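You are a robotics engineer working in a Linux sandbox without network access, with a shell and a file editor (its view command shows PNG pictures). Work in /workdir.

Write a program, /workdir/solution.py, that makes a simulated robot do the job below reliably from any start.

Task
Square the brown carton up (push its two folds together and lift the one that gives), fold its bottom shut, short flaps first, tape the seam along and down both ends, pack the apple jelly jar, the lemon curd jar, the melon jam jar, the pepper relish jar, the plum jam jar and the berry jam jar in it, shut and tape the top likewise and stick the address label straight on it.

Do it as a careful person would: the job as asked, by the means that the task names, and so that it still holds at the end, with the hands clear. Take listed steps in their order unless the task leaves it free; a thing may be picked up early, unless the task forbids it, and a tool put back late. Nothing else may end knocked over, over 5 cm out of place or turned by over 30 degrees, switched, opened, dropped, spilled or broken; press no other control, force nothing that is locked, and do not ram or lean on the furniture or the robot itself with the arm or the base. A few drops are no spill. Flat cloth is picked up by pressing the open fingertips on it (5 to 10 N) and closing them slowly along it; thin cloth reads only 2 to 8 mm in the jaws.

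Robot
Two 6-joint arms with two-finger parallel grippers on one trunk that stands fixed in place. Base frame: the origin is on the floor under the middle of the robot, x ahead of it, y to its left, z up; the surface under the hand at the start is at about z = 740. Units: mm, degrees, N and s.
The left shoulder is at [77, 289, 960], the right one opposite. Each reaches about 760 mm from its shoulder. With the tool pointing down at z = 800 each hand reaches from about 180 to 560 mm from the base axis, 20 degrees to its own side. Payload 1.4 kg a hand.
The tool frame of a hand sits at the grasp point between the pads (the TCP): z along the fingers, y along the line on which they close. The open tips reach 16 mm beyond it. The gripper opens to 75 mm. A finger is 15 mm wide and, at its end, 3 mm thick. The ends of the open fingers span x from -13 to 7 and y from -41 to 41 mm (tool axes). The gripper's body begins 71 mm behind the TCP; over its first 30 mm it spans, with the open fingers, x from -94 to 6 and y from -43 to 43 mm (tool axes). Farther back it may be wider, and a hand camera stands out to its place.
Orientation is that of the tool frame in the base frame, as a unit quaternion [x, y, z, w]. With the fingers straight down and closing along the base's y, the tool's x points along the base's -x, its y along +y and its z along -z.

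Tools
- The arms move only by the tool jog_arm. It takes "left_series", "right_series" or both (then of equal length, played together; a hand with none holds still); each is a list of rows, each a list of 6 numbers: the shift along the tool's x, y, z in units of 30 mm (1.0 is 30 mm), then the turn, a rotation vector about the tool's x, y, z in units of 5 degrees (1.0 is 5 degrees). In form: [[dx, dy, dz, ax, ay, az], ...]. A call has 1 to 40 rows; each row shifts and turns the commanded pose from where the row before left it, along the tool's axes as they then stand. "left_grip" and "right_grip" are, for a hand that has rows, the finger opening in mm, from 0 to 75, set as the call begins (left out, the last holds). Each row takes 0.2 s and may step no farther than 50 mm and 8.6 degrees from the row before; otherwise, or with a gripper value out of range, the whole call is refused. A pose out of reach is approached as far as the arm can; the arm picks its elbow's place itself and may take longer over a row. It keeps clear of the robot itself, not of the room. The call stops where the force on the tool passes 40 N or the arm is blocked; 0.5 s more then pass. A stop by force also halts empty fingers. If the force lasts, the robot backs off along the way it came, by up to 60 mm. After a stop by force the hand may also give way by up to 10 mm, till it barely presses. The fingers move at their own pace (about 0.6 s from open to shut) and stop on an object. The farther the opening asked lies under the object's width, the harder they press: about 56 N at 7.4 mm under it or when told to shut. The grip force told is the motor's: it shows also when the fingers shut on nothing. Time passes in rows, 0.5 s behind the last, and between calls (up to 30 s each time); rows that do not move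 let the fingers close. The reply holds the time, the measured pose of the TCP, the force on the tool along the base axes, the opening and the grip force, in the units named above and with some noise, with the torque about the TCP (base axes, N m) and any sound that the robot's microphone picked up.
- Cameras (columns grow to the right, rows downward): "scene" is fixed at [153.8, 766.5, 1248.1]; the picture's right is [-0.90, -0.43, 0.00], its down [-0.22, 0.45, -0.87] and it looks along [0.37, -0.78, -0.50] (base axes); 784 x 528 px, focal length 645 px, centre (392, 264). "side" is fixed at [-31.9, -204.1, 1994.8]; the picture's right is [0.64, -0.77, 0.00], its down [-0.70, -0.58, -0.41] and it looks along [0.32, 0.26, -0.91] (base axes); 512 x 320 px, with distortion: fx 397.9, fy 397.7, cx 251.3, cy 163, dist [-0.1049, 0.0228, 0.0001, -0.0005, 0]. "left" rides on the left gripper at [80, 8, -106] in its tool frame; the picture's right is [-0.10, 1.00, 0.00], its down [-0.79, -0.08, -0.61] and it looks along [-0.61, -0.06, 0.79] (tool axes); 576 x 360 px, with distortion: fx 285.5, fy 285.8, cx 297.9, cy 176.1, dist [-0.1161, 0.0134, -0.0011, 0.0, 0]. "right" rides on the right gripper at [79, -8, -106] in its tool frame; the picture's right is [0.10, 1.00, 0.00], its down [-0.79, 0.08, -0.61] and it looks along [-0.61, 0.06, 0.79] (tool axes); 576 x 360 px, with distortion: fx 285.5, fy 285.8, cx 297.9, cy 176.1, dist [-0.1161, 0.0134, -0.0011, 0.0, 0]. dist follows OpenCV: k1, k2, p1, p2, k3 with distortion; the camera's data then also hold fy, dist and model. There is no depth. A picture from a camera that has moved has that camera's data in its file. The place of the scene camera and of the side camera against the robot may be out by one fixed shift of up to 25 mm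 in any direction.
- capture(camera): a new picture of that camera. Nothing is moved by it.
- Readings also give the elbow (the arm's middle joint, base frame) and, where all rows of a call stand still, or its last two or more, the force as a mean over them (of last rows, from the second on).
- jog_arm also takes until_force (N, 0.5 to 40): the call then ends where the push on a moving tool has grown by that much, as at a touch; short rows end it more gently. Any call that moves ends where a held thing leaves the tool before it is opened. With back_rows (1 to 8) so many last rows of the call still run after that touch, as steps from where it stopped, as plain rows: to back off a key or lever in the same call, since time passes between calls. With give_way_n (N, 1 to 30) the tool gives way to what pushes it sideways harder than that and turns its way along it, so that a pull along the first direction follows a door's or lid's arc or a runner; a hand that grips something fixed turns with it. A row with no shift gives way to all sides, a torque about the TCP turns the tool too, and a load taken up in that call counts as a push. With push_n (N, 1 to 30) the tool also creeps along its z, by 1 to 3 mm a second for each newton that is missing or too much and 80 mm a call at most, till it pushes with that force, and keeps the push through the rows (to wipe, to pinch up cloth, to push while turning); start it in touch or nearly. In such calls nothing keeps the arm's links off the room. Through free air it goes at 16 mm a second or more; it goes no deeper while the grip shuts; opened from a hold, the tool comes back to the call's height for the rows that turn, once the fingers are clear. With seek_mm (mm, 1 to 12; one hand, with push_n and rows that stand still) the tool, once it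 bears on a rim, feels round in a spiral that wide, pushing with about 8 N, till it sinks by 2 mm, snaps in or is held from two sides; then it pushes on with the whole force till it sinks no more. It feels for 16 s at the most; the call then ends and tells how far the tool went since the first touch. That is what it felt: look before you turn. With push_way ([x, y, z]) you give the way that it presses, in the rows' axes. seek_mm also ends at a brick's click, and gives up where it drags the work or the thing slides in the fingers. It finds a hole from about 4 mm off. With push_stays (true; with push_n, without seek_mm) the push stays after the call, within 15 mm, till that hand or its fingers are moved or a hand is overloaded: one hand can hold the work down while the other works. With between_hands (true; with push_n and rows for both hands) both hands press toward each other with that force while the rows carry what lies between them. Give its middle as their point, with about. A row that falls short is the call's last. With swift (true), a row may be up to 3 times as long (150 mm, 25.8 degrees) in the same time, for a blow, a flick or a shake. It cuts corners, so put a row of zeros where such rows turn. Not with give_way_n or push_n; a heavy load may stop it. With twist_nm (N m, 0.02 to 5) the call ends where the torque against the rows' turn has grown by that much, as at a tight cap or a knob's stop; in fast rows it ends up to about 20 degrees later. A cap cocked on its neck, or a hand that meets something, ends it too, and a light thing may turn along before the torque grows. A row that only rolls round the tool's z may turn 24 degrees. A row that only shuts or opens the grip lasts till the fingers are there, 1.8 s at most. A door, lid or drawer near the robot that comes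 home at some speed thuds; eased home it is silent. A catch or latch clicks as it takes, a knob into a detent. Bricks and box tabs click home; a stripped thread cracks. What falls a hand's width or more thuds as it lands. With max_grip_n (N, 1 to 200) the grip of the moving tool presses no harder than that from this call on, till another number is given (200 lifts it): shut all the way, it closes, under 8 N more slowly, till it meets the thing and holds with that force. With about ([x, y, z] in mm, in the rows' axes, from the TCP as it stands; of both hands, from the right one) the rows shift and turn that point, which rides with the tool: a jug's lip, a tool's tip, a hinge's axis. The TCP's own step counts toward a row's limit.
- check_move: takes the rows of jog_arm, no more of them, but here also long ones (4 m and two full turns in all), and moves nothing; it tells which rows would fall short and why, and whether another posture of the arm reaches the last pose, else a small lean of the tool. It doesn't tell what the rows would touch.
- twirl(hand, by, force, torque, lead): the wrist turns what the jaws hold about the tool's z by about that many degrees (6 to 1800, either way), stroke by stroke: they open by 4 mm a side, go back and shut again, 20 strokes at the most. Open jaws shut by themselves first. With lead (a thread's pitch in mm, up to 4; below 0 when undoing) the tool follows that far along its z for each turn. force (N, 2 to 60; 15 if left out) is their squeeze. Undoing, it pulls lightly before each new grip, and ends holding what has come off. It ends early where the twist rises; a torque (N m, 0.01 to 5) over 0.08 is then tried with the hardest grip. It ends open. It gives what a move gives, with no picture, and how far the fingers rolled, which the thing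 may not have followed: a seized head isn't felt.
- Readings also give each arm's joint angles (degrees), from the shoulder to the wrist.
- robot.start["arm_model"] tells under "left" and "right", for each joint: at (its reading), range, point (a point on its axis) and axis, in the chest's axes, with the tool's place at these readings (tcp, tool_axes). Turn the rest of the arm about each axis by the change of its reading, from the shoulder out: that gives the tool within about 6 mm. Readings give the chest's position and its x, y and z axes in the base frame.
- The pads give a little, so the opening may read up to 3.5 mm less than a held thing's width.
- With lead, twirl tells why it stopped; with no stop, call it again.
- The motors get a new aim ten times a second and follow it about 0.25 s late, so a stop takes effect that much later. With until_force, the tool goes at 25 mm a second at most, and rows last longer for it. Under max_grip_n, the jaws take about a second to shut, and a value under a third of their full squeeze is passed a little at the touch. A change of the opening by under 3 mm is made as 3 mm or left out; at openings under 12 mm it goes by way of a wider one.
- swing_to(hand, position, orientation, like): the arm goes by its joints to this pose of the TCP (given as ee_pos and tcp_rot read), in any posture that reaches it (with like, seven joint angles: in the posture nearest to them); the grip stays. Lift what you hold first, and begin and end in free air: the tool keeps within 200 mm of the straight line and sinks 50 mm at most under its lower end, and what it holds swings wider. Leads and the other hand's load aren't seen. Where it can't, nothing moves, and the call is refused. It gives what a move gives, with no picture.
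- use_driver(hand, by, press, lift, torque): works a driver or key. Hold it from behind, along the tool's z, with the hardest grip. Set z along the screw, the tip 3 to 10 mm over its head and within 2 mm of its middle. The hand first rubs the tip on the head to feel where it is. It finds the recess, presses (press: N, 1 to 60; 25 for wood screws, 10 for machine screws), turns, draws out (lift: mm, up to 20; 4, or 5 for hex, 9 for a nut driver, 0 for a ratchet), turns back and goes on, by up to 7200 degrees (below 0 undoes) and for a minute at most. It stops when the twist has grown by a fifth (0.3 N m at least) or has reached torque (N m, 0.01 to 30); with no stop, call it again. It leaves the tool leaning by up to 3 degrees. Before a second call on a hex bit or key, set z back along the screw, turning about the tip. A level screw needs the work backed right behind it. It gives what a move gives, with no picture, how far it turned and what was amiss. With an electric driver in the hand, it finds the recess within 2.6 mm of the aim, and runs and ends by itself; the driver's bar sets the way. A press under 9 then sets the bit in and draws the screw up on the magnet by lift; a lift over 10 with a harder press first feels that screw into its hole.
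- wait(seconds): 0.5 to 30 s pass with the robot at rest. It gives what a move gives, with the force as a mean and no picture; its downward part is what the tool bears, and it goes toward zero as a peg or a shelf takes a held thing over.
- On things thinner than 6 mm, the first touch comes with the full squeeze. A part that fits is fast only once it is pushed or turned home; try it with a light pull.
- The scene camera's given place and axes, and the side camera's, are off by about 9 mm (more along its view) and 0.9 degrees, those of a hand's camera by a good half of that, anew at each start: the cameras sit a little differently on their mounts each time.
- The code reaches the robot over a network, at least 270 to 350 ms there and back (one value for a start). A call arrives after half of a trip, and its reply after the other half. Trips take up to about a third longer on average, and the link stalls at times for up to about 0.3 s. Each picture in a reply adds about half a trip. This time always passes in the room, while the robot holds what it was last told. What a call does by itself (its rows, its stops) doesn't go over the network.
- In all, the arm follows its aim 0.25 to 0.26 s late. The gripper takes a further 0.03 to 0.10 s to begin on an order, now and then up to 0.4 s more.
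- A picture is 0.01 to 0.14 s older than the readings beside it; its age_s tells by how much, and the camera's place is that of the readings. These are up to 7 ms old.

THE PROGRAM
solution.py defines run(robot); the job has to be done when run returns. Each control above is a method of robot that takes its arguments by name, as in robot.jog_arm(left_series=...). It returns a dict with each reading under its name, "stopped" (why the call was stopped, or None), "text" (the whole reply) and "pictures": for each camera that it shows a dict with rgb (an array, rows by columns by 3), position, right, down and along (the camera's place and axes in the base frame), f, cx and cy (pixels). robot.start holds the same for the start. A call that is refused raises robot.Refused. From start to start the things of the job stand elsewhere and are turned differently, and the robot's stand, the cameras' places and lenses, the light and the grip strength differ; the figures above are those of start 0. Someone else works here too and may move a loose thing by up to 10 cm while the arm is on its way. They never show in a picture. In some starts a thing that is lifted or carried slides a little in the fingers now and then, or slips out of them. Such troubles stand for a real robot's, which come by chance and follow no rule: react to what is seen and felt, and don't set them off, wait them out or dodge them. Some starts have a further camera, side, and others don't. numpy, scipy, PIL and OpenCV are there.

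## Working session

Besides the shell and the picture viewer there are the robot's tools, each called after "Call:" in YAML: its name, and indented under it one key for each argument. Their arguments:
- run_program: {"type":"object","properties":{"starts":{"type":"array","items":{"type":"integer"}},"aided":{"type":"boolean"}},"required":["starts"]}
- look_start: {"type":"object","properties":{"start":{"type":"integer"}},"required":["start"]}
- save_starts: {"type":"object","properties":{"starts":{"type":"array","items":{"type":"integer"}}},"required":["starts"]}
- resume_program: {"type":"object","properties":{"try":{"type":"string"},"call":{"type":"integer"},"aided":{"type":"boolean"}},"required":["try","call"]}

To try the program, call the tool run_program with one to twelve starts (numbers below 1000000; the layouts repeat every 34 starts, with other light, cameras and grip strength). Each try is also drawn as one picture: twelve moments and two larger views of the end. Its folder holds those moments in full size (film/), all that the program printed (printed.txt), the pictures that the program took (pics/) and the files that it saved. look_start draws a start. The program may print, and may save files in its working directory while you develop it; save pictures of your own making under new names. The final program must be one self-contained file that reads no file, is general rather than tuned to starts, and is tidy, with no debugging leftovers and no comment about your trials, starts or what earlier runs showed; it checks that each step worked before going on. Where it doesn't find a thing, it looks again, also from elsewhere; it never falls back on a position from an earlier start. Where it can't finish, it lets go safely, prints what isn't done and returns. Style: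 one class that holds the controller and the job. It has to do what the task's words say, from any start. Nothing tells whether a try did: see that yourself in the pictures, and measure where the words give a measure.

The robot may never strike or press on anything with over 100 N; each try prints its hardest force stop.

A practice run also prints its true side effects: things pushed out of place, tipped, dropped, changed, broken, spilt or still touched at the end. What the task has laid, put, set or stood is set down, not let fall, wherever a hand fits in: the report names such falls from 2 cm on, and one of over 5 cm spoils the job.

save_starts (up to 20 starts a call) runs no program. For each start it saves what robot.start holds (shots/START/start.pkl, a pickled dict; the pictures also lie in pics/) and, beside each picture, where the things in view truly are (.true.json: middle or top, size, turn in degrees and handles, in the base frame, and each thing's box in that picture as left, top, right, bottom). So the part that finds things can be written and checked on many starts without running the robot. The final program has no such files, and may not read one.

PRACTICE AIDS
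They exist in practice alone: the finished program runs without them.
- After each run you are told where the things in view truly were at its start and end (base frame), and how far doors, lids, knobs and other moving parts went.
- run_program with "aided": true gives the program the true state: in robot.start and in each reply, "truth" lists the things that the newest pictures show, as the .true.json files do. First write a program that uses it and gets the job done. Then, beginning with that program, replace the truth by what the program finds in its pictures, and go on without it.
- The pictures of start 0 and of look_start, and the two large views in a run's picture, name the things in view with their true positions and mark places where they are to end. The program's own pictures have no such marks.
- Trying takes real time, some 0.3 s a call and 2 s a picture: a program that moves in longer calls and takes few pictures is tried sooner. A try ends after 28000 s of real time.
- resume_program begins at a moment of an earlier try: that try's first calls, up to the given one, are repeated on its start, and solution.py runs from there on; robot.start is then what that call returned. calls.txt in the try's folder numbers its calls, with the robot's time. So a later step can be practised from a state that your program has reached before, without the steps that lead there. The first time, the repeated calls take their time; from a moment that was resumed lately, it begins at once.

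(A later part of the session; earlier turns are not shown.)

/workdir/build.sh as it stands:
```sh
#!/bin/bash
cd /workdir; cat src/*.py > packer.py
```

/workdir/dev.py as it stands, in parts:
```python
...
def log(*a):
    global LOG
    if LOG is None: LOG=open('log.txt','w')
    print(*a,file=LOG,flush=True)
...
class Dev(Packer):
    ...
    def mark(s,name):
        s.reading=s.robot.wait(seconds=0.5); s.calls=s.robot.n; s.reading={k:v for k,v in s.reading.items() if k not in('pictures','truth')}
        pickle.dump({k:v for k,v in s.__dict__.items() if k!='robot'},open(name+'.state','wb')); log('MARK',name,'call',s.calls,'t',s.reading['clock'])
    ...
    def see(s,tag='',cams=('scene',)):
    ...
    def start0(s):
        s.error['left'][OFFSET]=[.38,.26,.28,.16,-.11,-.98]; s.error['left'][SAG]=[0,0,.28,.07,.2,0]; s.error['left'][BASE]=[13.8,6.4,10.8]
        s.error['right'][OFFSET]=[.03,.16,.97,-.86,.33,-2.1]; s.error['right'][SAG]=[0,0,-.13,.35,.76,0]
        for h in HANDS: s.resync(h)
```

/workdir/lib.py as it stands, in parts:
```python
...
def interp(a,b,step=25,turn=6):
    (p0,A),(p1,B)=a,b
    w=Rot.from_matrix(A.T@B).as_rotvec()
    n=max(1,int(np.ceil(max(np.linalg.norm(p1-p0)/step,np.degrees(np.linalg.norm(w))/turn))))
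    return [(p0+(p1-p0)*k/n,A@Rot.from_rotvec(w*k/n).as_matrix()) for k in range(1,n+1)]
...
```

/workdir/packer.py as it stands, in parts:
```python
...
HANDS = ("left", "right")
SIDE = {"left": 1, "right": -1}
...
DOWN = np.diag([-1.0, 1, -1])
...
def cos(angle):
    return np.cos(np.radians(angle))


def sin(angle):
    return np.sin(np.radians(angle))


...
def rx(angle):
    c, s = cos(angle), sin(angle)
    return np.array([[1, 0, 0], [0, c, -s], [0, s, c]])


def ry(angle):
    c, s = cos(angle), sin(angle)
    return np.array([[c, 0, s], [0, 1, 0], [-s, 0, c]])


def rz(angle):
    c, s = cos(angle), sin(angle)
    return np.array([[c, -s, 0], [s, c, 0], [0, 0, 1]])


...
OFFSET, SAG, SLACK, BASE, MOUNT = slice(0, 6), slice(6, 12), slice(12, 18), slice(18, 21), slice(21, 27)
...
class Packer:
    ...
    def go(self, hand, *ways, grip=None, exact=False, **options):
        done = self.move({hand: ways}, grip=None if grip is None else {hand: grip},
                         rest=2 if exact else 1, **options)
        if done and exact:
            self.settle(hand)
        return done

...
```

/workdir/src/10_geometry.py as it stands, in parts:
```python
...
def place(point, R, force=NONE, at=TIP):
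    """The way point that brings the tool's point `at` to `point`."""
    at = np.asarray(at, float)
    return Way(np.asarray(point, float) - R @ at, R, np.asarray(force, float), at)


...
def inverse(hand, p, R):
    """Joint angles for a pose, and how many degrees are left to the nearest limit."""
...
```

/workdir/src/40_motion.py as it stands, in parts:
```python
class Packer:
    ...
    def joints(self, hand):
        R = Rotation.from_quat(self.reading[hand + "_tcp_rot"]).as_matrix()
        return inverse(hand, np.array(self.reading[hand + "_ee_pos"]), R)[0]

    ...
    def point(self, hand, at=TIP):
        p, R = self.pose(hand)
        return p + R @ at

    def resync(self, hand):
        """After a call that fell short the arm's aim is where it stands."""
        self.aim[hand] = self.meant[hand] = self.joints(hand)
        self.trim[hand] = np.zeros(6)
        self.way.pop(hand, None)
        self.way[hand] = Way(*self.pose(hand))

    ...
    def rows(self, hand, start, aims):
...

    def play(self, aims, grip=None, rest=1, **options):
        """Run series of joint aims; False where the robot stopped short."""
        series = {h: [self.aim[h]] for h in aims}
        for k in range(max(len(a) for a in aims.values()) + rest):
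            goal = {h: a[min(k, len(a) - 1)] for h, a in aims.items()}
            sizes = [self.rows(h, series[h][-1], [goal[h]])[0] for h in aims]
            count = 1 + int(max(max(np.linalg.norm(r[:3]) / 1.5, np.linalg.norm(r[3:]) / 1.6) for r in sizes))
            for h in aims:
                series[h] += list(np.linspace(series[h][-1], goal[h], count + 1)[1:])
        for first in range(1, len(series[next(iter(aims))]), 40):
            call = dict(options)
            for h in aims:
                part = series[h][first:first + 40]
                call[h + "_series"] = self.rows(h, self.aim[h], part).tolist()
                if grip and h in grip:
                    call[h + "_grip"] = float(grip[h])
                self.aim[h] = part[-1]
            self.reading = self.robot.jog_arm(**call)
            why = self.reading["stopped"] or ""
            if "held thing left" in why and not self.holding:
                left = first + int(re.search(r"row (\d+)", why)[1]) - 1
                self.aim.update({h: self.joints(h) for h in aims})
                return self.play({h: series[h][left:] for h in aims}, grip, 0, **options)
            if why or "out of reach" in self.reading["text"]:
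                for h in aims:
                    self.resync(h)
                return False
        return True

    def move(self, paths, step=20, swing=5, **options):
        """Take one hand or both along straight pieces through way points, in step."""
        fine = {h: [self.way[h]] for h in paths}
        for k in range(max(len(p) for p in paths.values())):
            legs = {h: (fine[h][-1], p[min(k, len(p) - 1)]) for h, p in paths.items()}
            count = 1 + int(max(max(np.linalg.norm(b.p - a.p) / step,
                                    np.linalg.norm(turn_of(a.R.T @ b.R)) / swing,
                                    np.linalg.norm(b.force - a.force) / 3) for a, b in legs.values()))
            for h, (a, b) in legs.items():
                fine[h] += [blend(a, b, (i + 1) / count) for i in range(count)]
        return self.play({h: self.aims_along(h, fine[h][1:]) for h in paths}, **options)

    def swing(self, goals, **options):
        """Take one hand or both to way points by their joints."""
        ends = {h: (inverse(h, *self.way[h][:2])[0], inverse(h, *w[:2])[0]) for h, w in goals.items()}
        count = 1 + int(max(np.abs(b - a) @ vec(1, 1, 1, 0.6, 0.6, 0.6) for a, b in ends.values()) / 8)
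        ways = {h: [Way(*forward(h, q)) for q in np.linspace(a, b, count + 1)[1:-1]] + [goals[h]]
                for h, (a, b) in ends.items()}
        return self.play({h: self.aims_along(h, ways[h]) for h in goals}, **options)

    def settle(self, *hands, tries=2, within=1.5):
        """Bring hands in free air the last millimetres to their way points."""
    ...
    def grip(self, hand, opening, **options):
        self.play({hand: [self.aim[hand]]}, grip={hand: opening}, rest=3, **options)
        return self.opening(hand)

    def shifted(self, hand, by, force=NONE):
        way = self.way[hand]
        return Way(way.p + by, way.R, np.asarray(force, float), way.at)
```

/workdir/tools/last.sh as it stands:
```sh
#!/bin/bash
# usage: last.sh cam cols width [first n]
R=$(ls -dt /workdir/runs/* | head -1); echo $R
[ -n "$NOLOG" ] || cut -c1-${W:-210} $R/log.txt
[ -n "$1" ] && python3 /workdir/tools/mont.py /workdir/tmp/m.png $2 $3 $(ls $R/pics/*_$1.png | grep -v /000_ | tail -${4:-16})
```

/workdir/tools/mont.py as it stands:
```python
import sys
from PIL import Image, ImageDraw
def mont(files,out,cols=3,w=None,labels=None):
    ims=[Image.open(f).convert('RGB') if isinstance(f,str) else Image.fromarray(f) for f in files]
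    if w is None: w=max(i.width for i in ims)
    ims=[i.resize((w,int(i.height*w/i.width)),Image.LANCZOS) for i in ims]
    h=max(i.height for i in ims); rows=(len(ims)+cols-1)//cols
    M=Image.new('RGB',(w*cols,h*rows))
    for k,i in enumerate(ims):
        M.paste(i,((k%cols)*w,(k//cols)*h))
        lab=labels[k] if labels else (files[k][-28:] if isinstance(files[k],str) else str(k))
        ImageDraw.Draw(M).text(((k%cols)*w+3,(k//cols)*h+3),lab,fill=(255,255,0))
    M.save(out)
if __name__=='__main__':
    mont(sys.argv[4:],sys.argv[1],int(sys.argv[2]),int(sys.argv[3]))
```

```bash
cd /workdir; W=130 tools/last.sh scene 4 390 12
```

```text
/workdir/runs/025_start0
resumed 021_start0/open50 drift [array([ 0. ,  0.1, -0.1]), array([ 0.1, -0.1, -0.4])]
T free root=[371.0, 141.0, 742.0] yaw=-90.0 tilt=0 fbf=1 ftf=0 lbf=0 ltf=1 lw=56 rbf=0 rtf=0 rw=56
T ('at', 140) root=[376.0, 162.0, 742.0] yaw=-89.0 tilt=0 bbf=0 btf=-1 bw=45 fbf=1 rbf=0 rtf=0 rw=135
[-5.1, -7.7, 6.4]
T free root=[372.0, 146.0, 742.0] yaw=-90.0 tilt=0 bbf=0 btf=-1 bw=121 rbf=0 rtf=0 rw=59
T ('at', 140) root=[378.0, 166.0, 742.0] yaw=-89.0 tilt=0 bbf=0 btf=-1 bw=45 fbf=1 rbf=0 rtf=0 rw=135
[-6.0, -8.3, 6.5]
T free root=[375.0, 151.0, 742.0] yaw=-90.0 tilt=0 bbf=0 btf=-1 bw=118 lw=62 rbf=0 rtf=0 rw=62
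   UNREACH right [372.  161.5 845.7] [49.  77.4 13.6 75.6 77.8 52.5] -6
T ('at', 160) root=[386.0, 183.0, 742.0] yaw=-90.0 tilt=0 bbf=0 bw=45 fbf=1 rbf=0 rtf=0 rw=135
[2.1, -5.3, 16.3]
   UNREACH right [372.  184.2 810.9] [52.  80.9 13.5 78.1 83.5 54.5] -43
T free root=[377.0, 155.0, 742.0] yaw=-89.0 tilt=0 bbf=0 btf=-1 bw=118 lw=62 rbf=0 rtf=0 rw=62
   UNREACH right [372.  165.5 845.7] [49.3 77.4 13.6 75.4 77.9 52.8] -9
T ('at', 160) root=[389.0, 184.0, 742.0] yaw=-90.0 tilt=0 bbf=0 bw=45 fbf=1 lw=135 rbf=0 rtf=0 rw=135
[2.2, -6.2, 16.7]
   UNREACH right [372.  188.2 810.9] [52.2 81.  13.5 78.  83.6 54.8] -47
   !! 59 stopped in row 40 (right hand): the arm was blocked; the commanded pose is now the measure []
T ABORT root=[397.0, 185.0, 742.0] yaw=-87.0 tilt=0 btf=-1 lbf=-0 lw=92 rbf=0 rtf=0 rw=92
```

```bash
cd /workdir
cat > exp1.py <<'E'
from dev import *
L,R=HANDS
def pop(d,x,yA):
    O={L:rx(-18)@DOWN,R:rx(18)@DOWN}; y={L:yA,R:yA-360}
    d.swing({h:place([x,y[h]+SIDE[h]*14,815],tl(h,18,x)) for h in HANDS},grip={L:0,R:0})
    O={h:tl(h,18,x) for h in HANDS}
    d.move({h:[place([x,y[h]+SIDE[h]*14,755],O[h])] for h in HANDS},step=12); d.settle(L,R)
    d.move({h:[place([x,y[h]+SIDE[h]*14,738],O[h],[0,0,-3])] for h in HANDS},step=5)
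    for h in HANDS: d.error[h][BASE][2]+=740-d.point(h)[2]; log(d.error[h][BASE])
    d.move({h:[place([x,y[h]+SIDE[h]*14,742],O[h]),place([x,y[h]-SIDE[h]*4,741],O[h],[0,-SIDE[h]*4,0])] for h in HANDS},step=4)
    y0={h:d.point(h)[1] for h in HANDS}; log(y0)
    def at(th,F,s=0):
        return {L:[place([x,y0[L]-s,742],O[L],[0,-F,0])],R:[place([x,y0[R]-s+150-150*cos(th),742+148*sin(th)],O[R],[0,F,0])]}
    return at
def tl(h,t,x=380): return rx(-SIDE[h]*t)@ry(-np.interp(x,[400,520],[0,25]))@DOWN
E
cat > solution.py <<'E'
import sys; sys.path.insert(0,'/workdir')
from exp1 import *
@safe
def run(robot):
    d=Dev(robot); d.start0(); d.verbose=True
    d.swing({L:place([380,200,800],ry(-10)@DOWN),R:place([330,-250,950],DOWN)},grip={L:60})
    d.go(L,place([380,200,746],ry(-10)@DOWN,[0,0,-7]),place([470,240,746],ry(-10)@DOWN,[2,1,-7]),step=8); d.go(L,d.shifted(L,[0,0,70])); d.see('dragged')
    d.mark('dragged')
    c=d.T['brown carton']['centre']; at=pop(d,c[0],c[1]+105); d.mark('touch')
    for F,th in ((10,0),(15,1),(18,4),(20,8),(20,12),(18,20),(10,35),(5,50)): d.move(at(th,F),step=4); d.see(th)
E
```

```text
(no output)
```

Call:
run_program:
  starts: [0]
  aided: true

```text
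start 0: the program ran to its end; ended at 33 s after 16 calls; force stops 0; side effects: parcel is still touched; parcel back is still touched; picture: runs/026_start0/film.png
truly, at the start (base frame, mm): brown carton middle [380.0, 230.0, 742.0], turned -90.0 degrees; apple jelly jar middle [265.0, -85.0, 761.0], turned -99.0 degrees; brown carton inside top [335.0, 230.0, 818.0], turned -90.0 degrees; lemon curd jar middle [234.0, -181.0, 761.0], turned -174.0 degrees; melon jam jar middle [347.0, -85.0, 761.0], turned -81.0 degrees; pepper relish jar middle [356.0, -225.0, 761.0], turned -9.0 degrees; plum jam jar middle [450.0, -66.0, 761.0], turned -143.0 degrees; berry jam jar middle [552.0, 11.0, 761.0], turned 52.0 degrees; address label middle [550.0, -160.0, 815.0], turned -90.0 degrees; brown carton back bottom flap middle [291.0, 80.0, 751.0], turned to 0.0 degrees (shut 90.0, open 0.0); brown carton back wall middle [380.0, 80.0, 751.0], turned to 178.0 degrees (shut 90.0, open 0.0); brown carton right bottom flap middle [295.0, 50.0, 744.0], turned to -0.0 degrees (shut 90.0, open 0.0); brown carton right wall middle [380.0, 50.0, 744.0], turned to 2.0 degrees (shut 90.0, open 0.0); brown carton front bottom flap middle [291.0, 230.0, 742.0], turned to 0.0 degrees (shut 90.0, open 0.0); brown carton back top flap middle [469.0, 80.0, 751.0], turned to 0.0 degrees (shut 90.0, open 0.0); brown carton left bottom flap middle [295.0, 260.0, 748.0], turned to 0.0 degrees (shut 90.0, open 0.0)
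truly, at the end (base frame, mm): brown carton middle [460.0, 257.0, 744.0], turned -92.0 degrees; apple jelly jar middle [265.0, -85.0, 761.0], turned -99.0 degrees; brown carton inside top [416.0, 257.0, 821.0], turned -92.0 degrees; lemon curd jar middle [234.0, -181.0, 761.0], turned -174.0 degrees; melon jam jar middle [347.0, -85.0, 761.0], turned -81.0 degrees; pepper relish jar middle [356.0, -225.0, 761.0], turned -9.0 degrees; plum jam jar middle [450.0, -66.0, 761.0], turned -143.0 degrees; berry jam jar middle [602.0, 15.0, 761.0], turned 55.0 degrees; address label middle [550.0, -160.0, 815.0], turned -90.0 degrees; brown carton right wall middle [453.0, 77.0, 743.0], turned to 2.0 degrees (shut 90.0, open 0.0); brown carton left wall middle [462.0, 287.0, 752.0], turned to 2.0 degrees (shut 90.0, open 0.0); red tape gun middle [404.0, 452.0, 769.0], turned 5.0 degrees; brown carton left bottom flap middle [377.0, 290.0, 752.0], turned to 0.0 degrees (shut 90.0, open 0.0); brown carton back wall middle [454.0, 107.0, 750.0], turned to 178.0 degrees (shut 90.0, open 0.0); brown carton right bottom flap middle [368.0, 81.0, 743.0], turned to 0.0 degrees (shut 90.0, open 0.0); brown carton left top flap middle [546.0, 283.0, 752.0], turned to 0.0 degrees (shut 90.0, open 0.0)
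truly, parts that move: brown carton back bottom flap turns from 90 (shut) to 0 (open) degrees: 0 at the start, 0 to 0 on the way, 0 at the end; brown carton back wall turns from 90 (shut) to 0 (open) degrees: 178 at the start, 178 to 178 on the way, 178 at the end; brown carton right bottom flap turns from 90 (shut) to 0 (open) degrees: -0 at the start, -0 to -0 on the way, 0 at the end; brown carton right wall turns from 90 (shut) to 0 (open) degrees: 2 at the start, 2 to 2 on the way, 2 at the end; brown carton front bottom flap turns from 90 (shut) to 0 (open) degrees: 0 at the start, 0 to 0.1 on the way, 0.1 at the end; brown carton back top flap turns from 90 (shut) to 0 (open) degrees: 0 at the start, 0 to 0 on the way, -0 at the end; brown carton left bottom flap turns from 90 (shut) to 0 (open) degrees: 0 at the start, 0 to 0 on the way, 0 at the end; brown carton left wall turns from 90 (shut) to 0 (open) degrees: 2 at the start, 2 to 2 on the way, 2 at the end
```

```bash
cd /workdir; W=130 tools/last.sh scene 4 390 8
```

```text
/workdir/runs/026_start0
  t=3.5 l at=[377.  202.1 798.8] err=[-3.   2.1 -1.2] F=[ 0.8 -1.6  1.5] op=60.1
  t=3.5 r at=[ 326.9 -251.   948.9] err=[-3.1 -1.  -1.1] F=[3.9 1.5 0.9] op=74.9
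  t=8.6 l at=[436.5 233.1 757.1] err=[-33.5  -6.9  11.1] F=[-8.5 -1.6 15.7] op=59.7
  t=10.4 l at=[469.  239.  814.4] err=[-1.  -1.  -1.6] F=[-0.8 -0.2 -1.5] op=60.1
T dragged root=[460.0, 258.0, 742.0] yaw=-93.0 tilt=0 btf=-0 bw=178 fbf=0 ftf=0 lbf=0 ltf=0 lw=2
MARK dragged call 5 t 12.4
  t=16.6 l at=[455.6 376.9 814.8] err=[-4.4 -0.1 -0.2] F=[-0.3 -0.4  1.4] op=0.0
  t=16.6 r at=[459.7  -8.2 817.5] err=[-0.3  2.8  2.5] F=[-4.6 -2.7  0.9] op=0.0
  t=18.9 l at=[458.6 377.6 756.3] err=[-1.4  0.6  1.3] F=[0.5 0.  1.5] op=0.0
  t=18.9 r at=[457.   -8.7 756. ] err=[-3.   2.3  1. ] F=[ 0.5 -0.4  1.5] op=0.0
  t=20.4 l at=[461.1 377.9 755.2] err=[1.1 0.9 0.2] F=[ 0.9 -0.6  1.9] op=0.0
  t=20.4 r at=[459.2 -12.  753.8] err=[-0.8 -1.  -1.2] F=[-4.7 -2.5  1.7] op=0.0
  t=21.9 r at=[459.5 -12.1 754.4] err=[-0.5 -1.1 -0.6] F=[-5.1 -3.3  0.8] op=0.0
  t=23.8 l at=[459.8 376.7 749.3] err=[-0.2 -0.3 11.3] F=[ 0.1  0.4 11.9] op=0.0
  t=23.8 r at=[459.6 -12.7 742.3] err=[-0.4 -1.7  4.3] F=[1.5 0.7 9.9] op=0.0
[13.8  6.4  1.5]
[ 0.   0.  -2.3]
  t=26.3 l at=[458.9 369.4 738.6] err=[-1.1 10.4 -2.4] F=[ 2.4  8.7 -0.7] op=0.0
  t=26.3 r at=[459.8  -2.7 744.6] err=[-0.2 -9.7  3.6] F=[ -4.6 -10.8   3.3] op=0.0
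{'left': np.float64(369.39883677428986), 'right': np.float64(-2.6569586837536594)}
MARK touch call 12 t 27.7
  t=29.4 l at=[458.  371.8 743.8] err=[-2.   2.4  1.8] F=[-5.   7.5  0.6] op=0.0
  t=29.4 r at=[459.1  -6.2 738.4] err=[-0.9 -3.6 -3.6] F=[ 5.8 -5.9 -1. ] op=0.0
T 0 root=[460.0, 257.0, 744.0] yaw=-93.0 tilt=1 bw=178 lbf=0 lw=2 rbf=0 rtf=-0 rw=2
  t=32.1 l at=[456.6 365.6 744.7] err=[-3.4 -3.8  2.7] F=[-0.7  2.6  0.4] op=0.0
  t=32.1 r at=[461.3   1.2 741. ] err=[ 1.3  3.8 -3.6] F=[ 1.  -1.   0.5] op=0.0
   !! 15 stopped in row 3 (right hand): the arm was blocked (hand on something outside); the comman []
T ABORT root=[460.0, 257.0, 744.0] yaw=-92.0 tilt=1 bw=178 lbf=0 lw=2 rbf=0 rtf=-0 rw=2
```

```bash
cd /workdir; python3 - <<'E'
s=open('src/40_motion.py').read()
a=s.index("    def play(self"); b=s.index("    def move(self")
s=s[:a]+'''    def play(self, aims, grip=None, rest=1, creep=None, **options):
        """Run series of joint aims; False where the robot stopped short. With creep no call goes
        farther than that, so that a hand may bear on something that does not yield."""
        series = {h: [self.aim[h]] for h in aims}
        travel = [0.0]
        for k in range(max(len(a) for a in aims.values()) + rest):
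            goal = {h: a[min(k, len(a) - 1)] for h, a in aims.items()}
            sizes = np.array([self.rows(h, series[h][-1], [goal[h]])[0] for h in aims])
            shift, swing = np.linalg.norm(sizes.reshape(-1, 2, 3), axis=2).max(0) * (30, 5)
            count = 1 + int(max(shift / (creep / 2 if creep else 45), swing / 8))
            travel += [max(shift, 2.5 * swing) / count] * count
            for h in aims:
                series[h] += list(np.linspace(series[h][-1], goal[h], count + 1)[1:])
        first = 1
        while first < len(travel):
            count = int(np.clip((np.cumsum(travel[first:]) <= (creep or np.inf)).sum(), 1, 40))
            call = dict(options)
            for h in aims:
                part = series[h][first:first + count]
                call[h + "_series"] = self.rows(h, self.aim[h], part).tolist()
                if grip and h in grip:
                    call[h + "_grip"] = float(grip[h])
                self.aim[h] = part[-1]
            self.reading = self.robot.jog_arm(**call)
            why = self.reading["stopped"] or ""
            if "held thing left" in why and not self.holding:
                first += int(re.search(r"row (\\d+)", why)[1]) - 1
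                self.aim.update({h: self.joints(h) for h in aims})
                return self.play({h: series[h][first:] for h in aims}, grip, 0, creep, **options)
            if why or "out of reach" in self.reading["text"]:
                for h in aims:
                    self.resync(h)
                return False
            first += count
        return True

'''+s[b:]
open('src/40_motion.py','w').write(s)
E
./build.sh; cat > solution.py <<'E'
import sys; sys.path.insert(0,'/workdir')
from exp1 import *
@safe
def run(robot):
    d=Dev(robot,'026_start0/touch'); x=460; y0={L:368,R:-1}; O={h:tl(h,18,x) for h in HANDS}
    def at(th,F,s=0):
        return {L:[place([x,y0[L]-s,742],O[L],[0,-F,0])],R:[place([x,y0[R]-s+150-150*cos(th),742+148*sin(th)],O[R],[0,F,0])]}
    for F in (10,13,16,19,22,25):
        d.move(at(0,F),step=4,creep=16)
        d.move(at(10,F),step=4,creep=16); d.see(F)
        if d.T['brown carton left wall']['now']>6: break
        d.move(at(0,F),step=4,creep=16)
    for F,th in ((F*.8,20),(8,35),(5,50)): d.move(at(th,F),step=4,creep=16); d.see(th)
    d.mark('open')
E
```

```text
(no output)
```

Call:
resume_program:
  try: "026_start0"
  call: 12
  aided: true

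```text
start 0: the program ran to its end; ended at 68 s after 29 calls; force stops 0; side effects: parcel right is still touched; parcel back is still touched; parcel left is still touched; picture: runs/027_start0/film.png
truly, at the start (base frame, mm): brown carton middle [380.0, 230.0, 742.0], turned -90.0 degrees; apple jelly jar middle [265.0, -85.0, 761.0], turned -99.0 degrees; brown carton inside top [335.0, 230.0, 818.0], turned -90.0 degrees; lemon curd jar middle [234.0, -181.0, 761.0], turned -174.0 degrees; melon jam jar middle [347.0, -85.0, 761.0], turned -81.0 degrees; pepper relish jar middle [356.0, -225.0, 761.0], turned -9.0 degrees; plum jam jar middle [450.0, -66.0, 761.0], turned -143.0 degrees; berry jam jar middle [552.0, 11.0, 761.0], turned 52.0 degrees; address label middle [550.0, -160.0, 815.0], turned -90.0 degrees; brown carton back bottom flap middle [291.0, 80.0, 751.0], turned to 0.0 degrees (shut 90.0, open 0.0); brown carton back wall middle [380.0, 80.0, 751.0], turned to 178.0 degrees (shut 90.0, open 0.0); brown carton right bottom flap middle [295.0, 50.0, 744.0], turned to -0.0 degrees (shut 90.0, open 0.0); brown carton right wall middle [380.0, 50.0, 744.0], turned to 2.0 degrees (shut 90.0, open 0.0); brown carton front bottom flap middle [291.0, 230.0, 742.0], turned to 0.0 degrees (shut 90.0, open 0.0); brown carton back top flap middle [469.0, 80.0, 751.0], turned to 0.0 degrees (shut 90.0, open 0.0); brown carton left bottom flap middle [295.0, 260.0, 748.0], turned to 0.0 degrees (shut 90.0, open 0.0)
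truly, at the end (base frame, mm): brown carton middle [460.0, 252.0, 744.0], turned -93.0 degrees; apple jelly jar middle [265.0, -85.0, 761.0], turned -99.0 degrees; brown carton inside top [416.0, 253.0, 820.0], turned -93.0 degrees; lemon curd jar middle [234.0, -181.0, 761.0], turned -174.0 degrees; melon jam jar middle [347.0, -85.0, 761.0], turned -81.0 degrees; pepper relish jar middle [356.0, -225.0, 761.0], turned -9.0 degrees; plum jam jar middle [450.0, -66.0, 761.0], turned -143.0 degrees; berry jam jar middle [606.0, 15.0, 761.0], turned 55.0 degrees; address label middle [550.0, -160.0, 815.0], turned -90.0 degrees; brown carton left wall middle [464.0, 324.0, 815.0], turned to 63.4 degrees (shut 90.0, open 0.0); brown carton right wall middle [453.0, 111.0, 809.0], turned to 63.4 degrees (shut 90.0, open 0.0); red tape gun middle [404.0, 452.0, 769.0], turned 5.0 degrees; brown carton left bottom flap middle [379.0, 328.0, 815.0], turned to 0.0 degrees (shut 90.0, open 0.0); brown carton back wall middle [457.0, 183.0, 880.0], turned to 116.6 degrees (shut 90.0, open 0.0); brown carton right top flap middle [538.0, 107.0, 809.0], turned to -0.0 degrees (shut 90.0, open 0.0); brown carton left top flap middle [549.0, 320.0, 815.0], turned to 0.0 degrees (shut 90.0, open 0.0)
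truly, parts that move: brown carton back bottom flap turns from 90 (shut) to 0 (open) degrees: 0 at the start, 0 to 0 on the way, 0 at the end; brown carton back wall turns from 90 (shut) to 0 (open) degrees: 178 at the start, 116.6 to 178 on the way, 116.6 at the end; brown carton right bottom flap turns from 90 (shut) to 0 (open) degrees: -0 at the start, -0 to -0 on the way, 0 at the end; brown carton right wall turns from 90 (shut) to 0 (open) degrees: 2 at the start, 2 to 63.4 on the way, 63.4 at the end; brown carton front bottom flap turns from 90 (shut) to 0 (open) degrees: 0 at the start, 0 to 0.1 on the way, 0.1 at the end; brown carton back top flap turns from 90 (shut) to 0 (open) degrees: 0 at the start, 0 to 0 on the way, -0 at the end; brown carton left bottom flap turns from 90 (shut) to 0 (open) degrees: 0 at the start, 0 to 0 on the way, 0 at the end; brown carton left wall turns from 90 (shut) to 0 (open) degrees: 2 at the start, 2 to 63.4 on the way, 63.4 at the end
```

```bash
cd /workdir; W=130 tools/last.sh scene 4 390 8
```

```text
/workdir/runs/027_start0
resumed 026_start0/touch drift [array([0., 0., 0.]), array([ 0. , -0.1,  0. ])]
  t=33.0 l at=[457.6 372.  742.9] err=[-2.4  4.   0.9] F=[-3.3  8.7  1.9] op=0.0
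  t=33.0 r at=[459.5  -5.8 738.9] err=[-0.5 -4.8 -3.1] F=[ 5.5 -6.7  0.5] op=0.0
  t=37.8 l at=[457.6 371.9 743. ] err=[-2.4  3.9  1. ] F=[-2.3  9.2 -0.1] op=0.0
  t=37.8 r at=[459.7  -6.2 758.5] err=[-0.3 -7.5 -9.2] F=[ -1.8 -12.1  -2.2] op=0.0
T 10 root=[461.0, 257.0, 750.0] yaw=-92.0 tilt=2 bw=178 lbf=0 lw=2 rbf=0 rtf=-0 rw=2
  t=44.3 l at=[457.7 372.5 742.8] err=[-2.3  4.5  0.8] F=[-2.2  9.   0.7] op=0.0
  t=44.3 r at=[461.3  -4.3 743.6] err=[ 1.3 -3.3  1.6] F=[ 1.7 -9.7  0.9] op=0.0
  t=47.0 l at=[458.4 374.5 742.4] err=[-1.6  6.5  0.4] F=[-3.4 11.6  0.1] op=0.0
  t=47.0 r at=[460.9  -6.9 741. ] err=[ 0.9 -5.9 -1. ] F=[ -1.8 -13.3   1.4] op=0.0
  t=52.9 l at=[458.1 374.4 741.9] err=[-1.9  6.4 -0.1] F=[-2.8 12.8  0.4] op=0.0
  t=52.9 r at=[462.3  -6.4 761. ] err=[ 2.3 -7.6 -6.7] F=[ -0.9 -14.7  -2.1] op=0.0
T 13 root=[461.0, 258.0, 744.0] yaw=-92.0 tilt=1 bw=169 lbf=0 lw=11 rbf=0 rtf=0 rw=11
  t=56.8 l at=[456.5 372.1 740.5] err=[-3.5  4.1 -1.5] F=[-4.5  8.6 -1.1] op=0.0
  t=56.8 r at=[469.4   5.1 794.6] err=[ 9.4 -3.   2. ] F=[  0.  -11.8  -0.3] op=0.0
T 20 root=[462.0, 258.0, 743.0] yaw=-91.0 tilt=1 bw=156 lbf=0 lw=24 rbf=0 rtf=0 rw=24
  t=61.5 l at=[456.3 371.  740.6] err=[-3.7  3.  -1.4] F=[-3.1  6.6 -0.9] op=0.0
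  t=61.5 r at=[475.5  43.7 847.4] err=[15.5 17.5 20.5] F=[-1.5 -7.8  2. ] op=0.0
T 35 root=[464.0, 257.0, 743.0] yaw=-90.0 tilt=1 bw=130 lbf=0 ltf=0 lw=50 rtf=-0 rw=50
  t=66.0 l at=[457.9 366.6 741.4] err=[-2.1 -1.4 -0.6] F=[-1.   2.7 -0.2] op=0.0
  t=66.0 r at=[464.6  70.9 872. ] err=[ 4.6 18.3 16.6] F=[-6.3 -6.9 -0.3] op=0.0
T 50 root=[460.0, 252.0, 744.0] yaw=-93.0 tilt=1 bw=117 lbf=0 ltf=0 lw=63 rtf=-0 rw=63
MARK open call 41 t 68.0
```

```bash
cd /workdir
cat > tmp/t.py <<'E'
from dev import *
for tilt in (50,60,70,80):
  for roll in (90,-90):
    O=ry(-tilt)@DOWN@rz(roll)
    print(tilt,roll,O[:,0],[round(inverse('left',*place([410-55*cos(f),358-55*sin(f),805],O)[:2])[1]) for f in (0,45,90,120)],inverse('left',*place([355,358,805],O)[:2])[0])
E
python3 -c "exec(open('tmp/t.py').read())"
```

```text
50 90 [-0.  1. -0.] [-1, 3, 12, 18] [ -6.2  10.1 176.  -56.   85.2 -94. ]
50 -90 [-0. -1. -0.] [6, 5, 12, 19] [-32.5  11.1 168.7 -44.9  65.7  67.7]
60 90 [-0.  1. -0.] [-16, -7, 7, 13] [  -7.1   43.9  180.6 -104.3   83.9  -93.5]
60 -90 [-0. -1. -0.] [1, 0, 7, 14] [-35.8  30.6 173.6 -78.7  59.5  70.2]
70 90 [-0.  1. -0.] [-58, -46, -24, -14] [  -7.8   79.4  177.1 -146.3   82.6  -92.7]
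70 -90 [-0. -1. -0.] [-28, -37, -23, -13] [ -38.7   58.2  172.9 -116.1   54.    74.7]
80 90 [-0.  1. -0.] [-77, -68, -48, -38] [  -8.4   96.2  168.6 -164.7   81.8  -91.5]
80 -90 [-0. -1. -0.] [-55, -61, -48, -36] [ -40.6   79.6  166.5 -143.    50.1   81.5]
```

```bash
cd /workdir; cat > solution.py <<'E'
import sys; sys.path.insert(0,'/workdir')
from exp1 import *
@safe
def run(robot):
    d=Dev(robot,'027_start0/open'); d.verbose=False; x=460
    d.go(R,place([x,0,850],rx(50)@DOWN),grip=40,step=10); d.see('free')
    B=d.T['brown carton']['centre'][1]-105
    def at(th,F=(0,0),out=0):
        c=vec(x,B-150*cos(th),744+150*sin(th)); z=vec(0,cos(th/2),-sin(th/2))
        return place(c+z*(18/np.tan(np.radians(th/2))-3-out),rx(90-th/2)@ry(-10)@DOWN,[0,F[0],F[1]])
    def push(th): return at(th,(3*sin(th),3*cos(th)-np.interp(th,[60,85,110,150],[0,8,8,2])))
    now=d.T['brown carton left wall']['now']
    d.go(R,at(now,out=70),at(now),step=8,grip=40)
    d.go(R,*[push(t) for t in np.linspace(now,90,5)],step=8,creep=30)
    d.go(L,place([x-30,395,830],tl(L,25,x)),place([380,400,850],ry(-40)@DOWN)); d.see('held')
    c=d.T['brown carton']['centre']; A=c[1]+105; X0=c[0]-50
    O=ry(-55)@DOWN@rz(-90)
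    d.swing({L:place([X0-50,A+25,830],O)})
    def f(a,r=55): return place([X0-r*cos(a)-3*sin(a),A-r*sin(a)+3*cos(a),778],O)
    d.go(L,f(-15)); d.mark('held')
    for top in (30,60,90,115,140):
        d.go(L,*[f(a) for a in np.linspace(0,top,7)],step=8); d.see(('at',top)); log(d.reading['left_ft_force'])
        d.go(L,*[f(a) for a in np.linspace(top,-10,7)],step=10); d.see('free')
    d.mark('folded')
    d.go(R,*[at(t) for t in np.linspace(90,55,6)],at(55,out=70),step=8,grip=46); d.see('released')
E
```

```text
(no output)
```

Call:
resume_program:
  try: "027_start0"
  call: 41
  aided: true

```text
start 0: the program ran to its end; ended at 155 s after 40 calls; force stops 0; side effects: none; picture: runs/028_start0/film.png
truly, at the start (base frame, mm): brown carton middle [380.0, 230.0, 742.0], turned -90.0 degrees; apple jelly jar middle [265.0, -85.0, 761.0], turned -99.0 degrees; brown carton inside top [335.0, 230.0, 818.0], turned -90.0 degrees; lemon curd jar middle [234.0, -181.0, 761.0], turned -174.0 degrees; melon jam jar middle [347.0, -85.0, 761.0], turned -81.0 degrees; pepper relish jar middle [356.0, -225.0, 761.0], turned -9.0 degrees; plum jam jar middle [450.0, -66.0, 761.0], turned -143.0 degrees; berry jam jar middle [552.0, 11.0, 761.0], turned 52.0 degrees; address label middle [550.0, -160.0, 815.0], turned -90.0 degrees; brown carton back bottom flap middle [291.0, 80.0, 751.0], turned to 0.0 degrees (shut 90.0, open 0.0); brown carton back wall middle [380.0, 80.0, 751.0], turned to 178.0 degrees (shut 90.0, open 0.0); brown carton right bottom flap middle [295.0, 50.0, 744.0], turned to -0.0 degrees (shut 90.0, open 0.0); brown carton right wall middle [380.0, 50.0, 744.0], turned to 2.0 degrees (shut 90.0, open 0.0);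 brown carton front bottom flap middle [291.0, 230.0, 742.0], turned to 0.0 degrees (shut 90.0, open 0.0); brown carton back top flap middle [469.0, 80.0, 751.0], turned to 0.0 degrees (shut 90.0, open 0.0); brown carton left bottom flap middle [295.0, 260.0, 748.0], turned to 0.0 degrees (shut 90.0, open 0.0)
truly, at the end (base frame, mm): brown carton middle [551.0, 329.0, 743.0], turned -108.0 degrees; apple jelly jar middle [265.0, -85.0, 761.0], turned -99.0 degrees; brown carton inside top [510.0, 342.0, 820.0], turned -108.0 degrees; lemon curd jar middle [234.0, -181.0, 761.0], turned -174.0 degrees; melon jam jar middle [347.0, -85.0, 761.0], turned -81.0 degrees; plum jam jar middle [450.0, -66.0, 761.0], turned -143.0 degrees; berry jam jar middle [606.0, 15.0, 761.0], turned 55.0 degrees; address label middle [550.0, -159.0, 815.0], turned -91.0 degrees; brown carton front bottom flap middle [466.0, 356.0, 743.0], turned to -2.3 degrees (shut 90.0, open 0.0); brown carton left bottom flap middle [484.0, 395.0, 787.0], turned to 4.6 degrees (shut 90.0, open 0.0); red tape gun middle [408.0, 494.0, 769.0], turned 17.0 degrees; brown carton back bottom flap middle [430.0, 237.0, 833.0], turned to -1.2 degrees (shut 90.0, open 0.0); brown carton right wall middle [500.0, 168.0, 785.0], turned to 34.3 degrees (shut 90.0, open 0.0); brown carton right bottom flap middle [419.0, 194.0, 787.0], turned to -0.0 degrees (shut 90.0, open 0.0); brown carton left wall middle [565.0, 370.0, 788.0], turned to 34.3 degrees (shut 90.0, open 0.0); brown carton right top flap middle [581.0, 142.0, 784.0], turned to -0.0 degrees (shut 90.0, open 0.0)
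truly, parts that move: brown carton back bottom flap turns from 90 (shut) to 0 (open) degrees: 0 at the start, -2.4 to 0.1 on the way, -1.2 at the end; brown carton back wall turns from 90 (shut) to 0 (open) degrees: 178 at the start, 94.7 to 178 on the way, 145.7 at the end; brown carton right bottom flap turns from 90 (shut) to 0 (open) degrees: -0 at the start, -0 to -0 on the way, -0 at the end; brown carton right wall turns from 90 (shut) to 0 (open) degrees: 2 at the start, 2 to 85.3 on the way, 34.3 at the end; brown carton front bottom flap turns from 90 (shut) to 0 (open) degrees: 0 at the start, -2.3 to 0.2 on the way, -2.3 at the end; brown carton back top flap turns from 90 (shut) to 0 (open) degrees: 0 at the start, 0 to 0 on the way, 0 at the end; brown carton left bottom flap turns from 90 (shut) to 0 (open) degrees: 0 at the start, 0 to 21.2 on the way, 4.6 at the end; brown carton left wall turns from 90 (shut) to 0 (open) degrees: 2 at the start, 2 to 85.3 on the way, 34.3 at the end
```

```bash
cd /workdir; W=130 tools/last.sh scene 4 390 12
```

```text
/workdir/runs/028_start0
resumed 027_start0/open drift [array([0., 0., 0.]), array([ 0.1,  0.1, -0.2])]
T free root=[462.0, 242.0, 743.0] yaw=-94.0 tilt=1 bw=158 fbf=0 lbf=0 ltf=0 lw=22 rw=22
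T held root=[474.0, 276.0, 742.0] yaw=-84.0 tilt=0 bbf=0 btf=0 bw=102 lbf=0 lw=78 rbf=-0 rw=78
MARK held call 58 t 101.0
T ('at', 30) root=[474.0, 278.0, 742.0] yaw=-84.0 tilt=0 bbf=0 bw=102 fbf=0 lbf=12 lw=78 rbf=-0 rw=78
[-1.3, 7.4, 3.4]
T free root=[474.0, 278.0, 742.0] yaw=-84.0 tilt=0 bbf=0 bw=102 fbf=0 lbf=2 lw=78 rbf=-0 rw=78
T ('at', 60) root=[475.0, 277.0, 742.0] yaw=-84.0 tilt=0 bbf=0 bw=102 fbf=-0 lbf=12 lw=78 rbf=-0 rw=78
[-6.8, 8.7, 1.2]
T free root=[475.0, 278.0, 742.0] yaw=-84.0 tilt=0 bbf=0 bw=102 fbf=0 lbf=2 lw=78 rbf=-0 rw=78
T ('at', 90) root=[494.0, 269.0, 742.0] yaw=-91.0 tilt=0 bbf=0 bw=100 fbf=0 lbf=14 lw=80 rbf=-0 rw=80
[-5.7, 10.9, -1.7]
T free root=[484.0, 270.0, 742.0] yaw=-86.0 tilt=0 bbf=0 bw=100 fbf=0 lbf=1 lw=80 rbf=-0 rw=80
T ('at', 115) root=[511.0, 254.0, 742.0] yaw=-99.0 tilt=0 bw=96 fbf=0 lbf=21 lw=85 rbf=-0 rw=84
[-3.6, 7.9, -2.4]
T free root=[501.0, 257.0, 742.0] yaw=-93.0 tilt=0 bbf=0 bw=95 fbf=0 lbf=7 lw=85 rbf=-0 rw=85
T ('at', 140) root=[546.0, 326.0, 745.0] yaw=-110.0 tilt=1 bbf=-1 bw=142 fbf=-2 lbf=5 lw=38 rbf=-0 rw=38
[-1.3, -1.2, 1.8]
T free root=[546.0, 326.0, 745.0] yaw=-110.0 tilt=1 bbf=-1 btf=0 bw=142 fbf=-2 lbf=5 rbf=-0 rw=38
MARK folded call 79 t 147.6
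T released root=[551.0, 329.0, 743.0] yaw=-108.0 tilt=1 bbf=-1 bw=146 fbf=-2 lbf=5 lw=34 rbf=-0 rw=34
```

```bash
cd /workdir
cat tools/o1.py | head -30; ls tmp/*.png
```

```text
import sys; sys.path.insert(0,'/workdir'); sys.path.insert(0,'/workdir/tools')
from lib import *; from vis import *; from mont import mont
ims=[]
for s in range(34):
    st=pickle.load(open(f'shots/{s}/start.pkl','rb')); c=Cam(st['pictures']['side'])
    im=c.ortho(150,900,-350,650,755,3.).copy()
    for y in range(-200,601,200): cv2.line(im,(int((650-y)/3),0),(int((650-y)/3),250),(255,255,0) if y==0 else (200,200,200),1)
    for x in range(200,801,200): cv2.line(im,(0,int((900-x)/3)),(340,int((900-x)/3)),(255,255,0) if x==400 else (200,200,200),1)
    ims.append(im)
mont(ims,'tmp/m.png',6,333)
tmp/m.png
tmp/m2.png
```

```bash
cd /workdir; python3 tools/o1.py; python3 -c "
import cv2; print(cv2.imread('tmp/m.png').shape)"
```

```text
(1494, 1998, 3)
```

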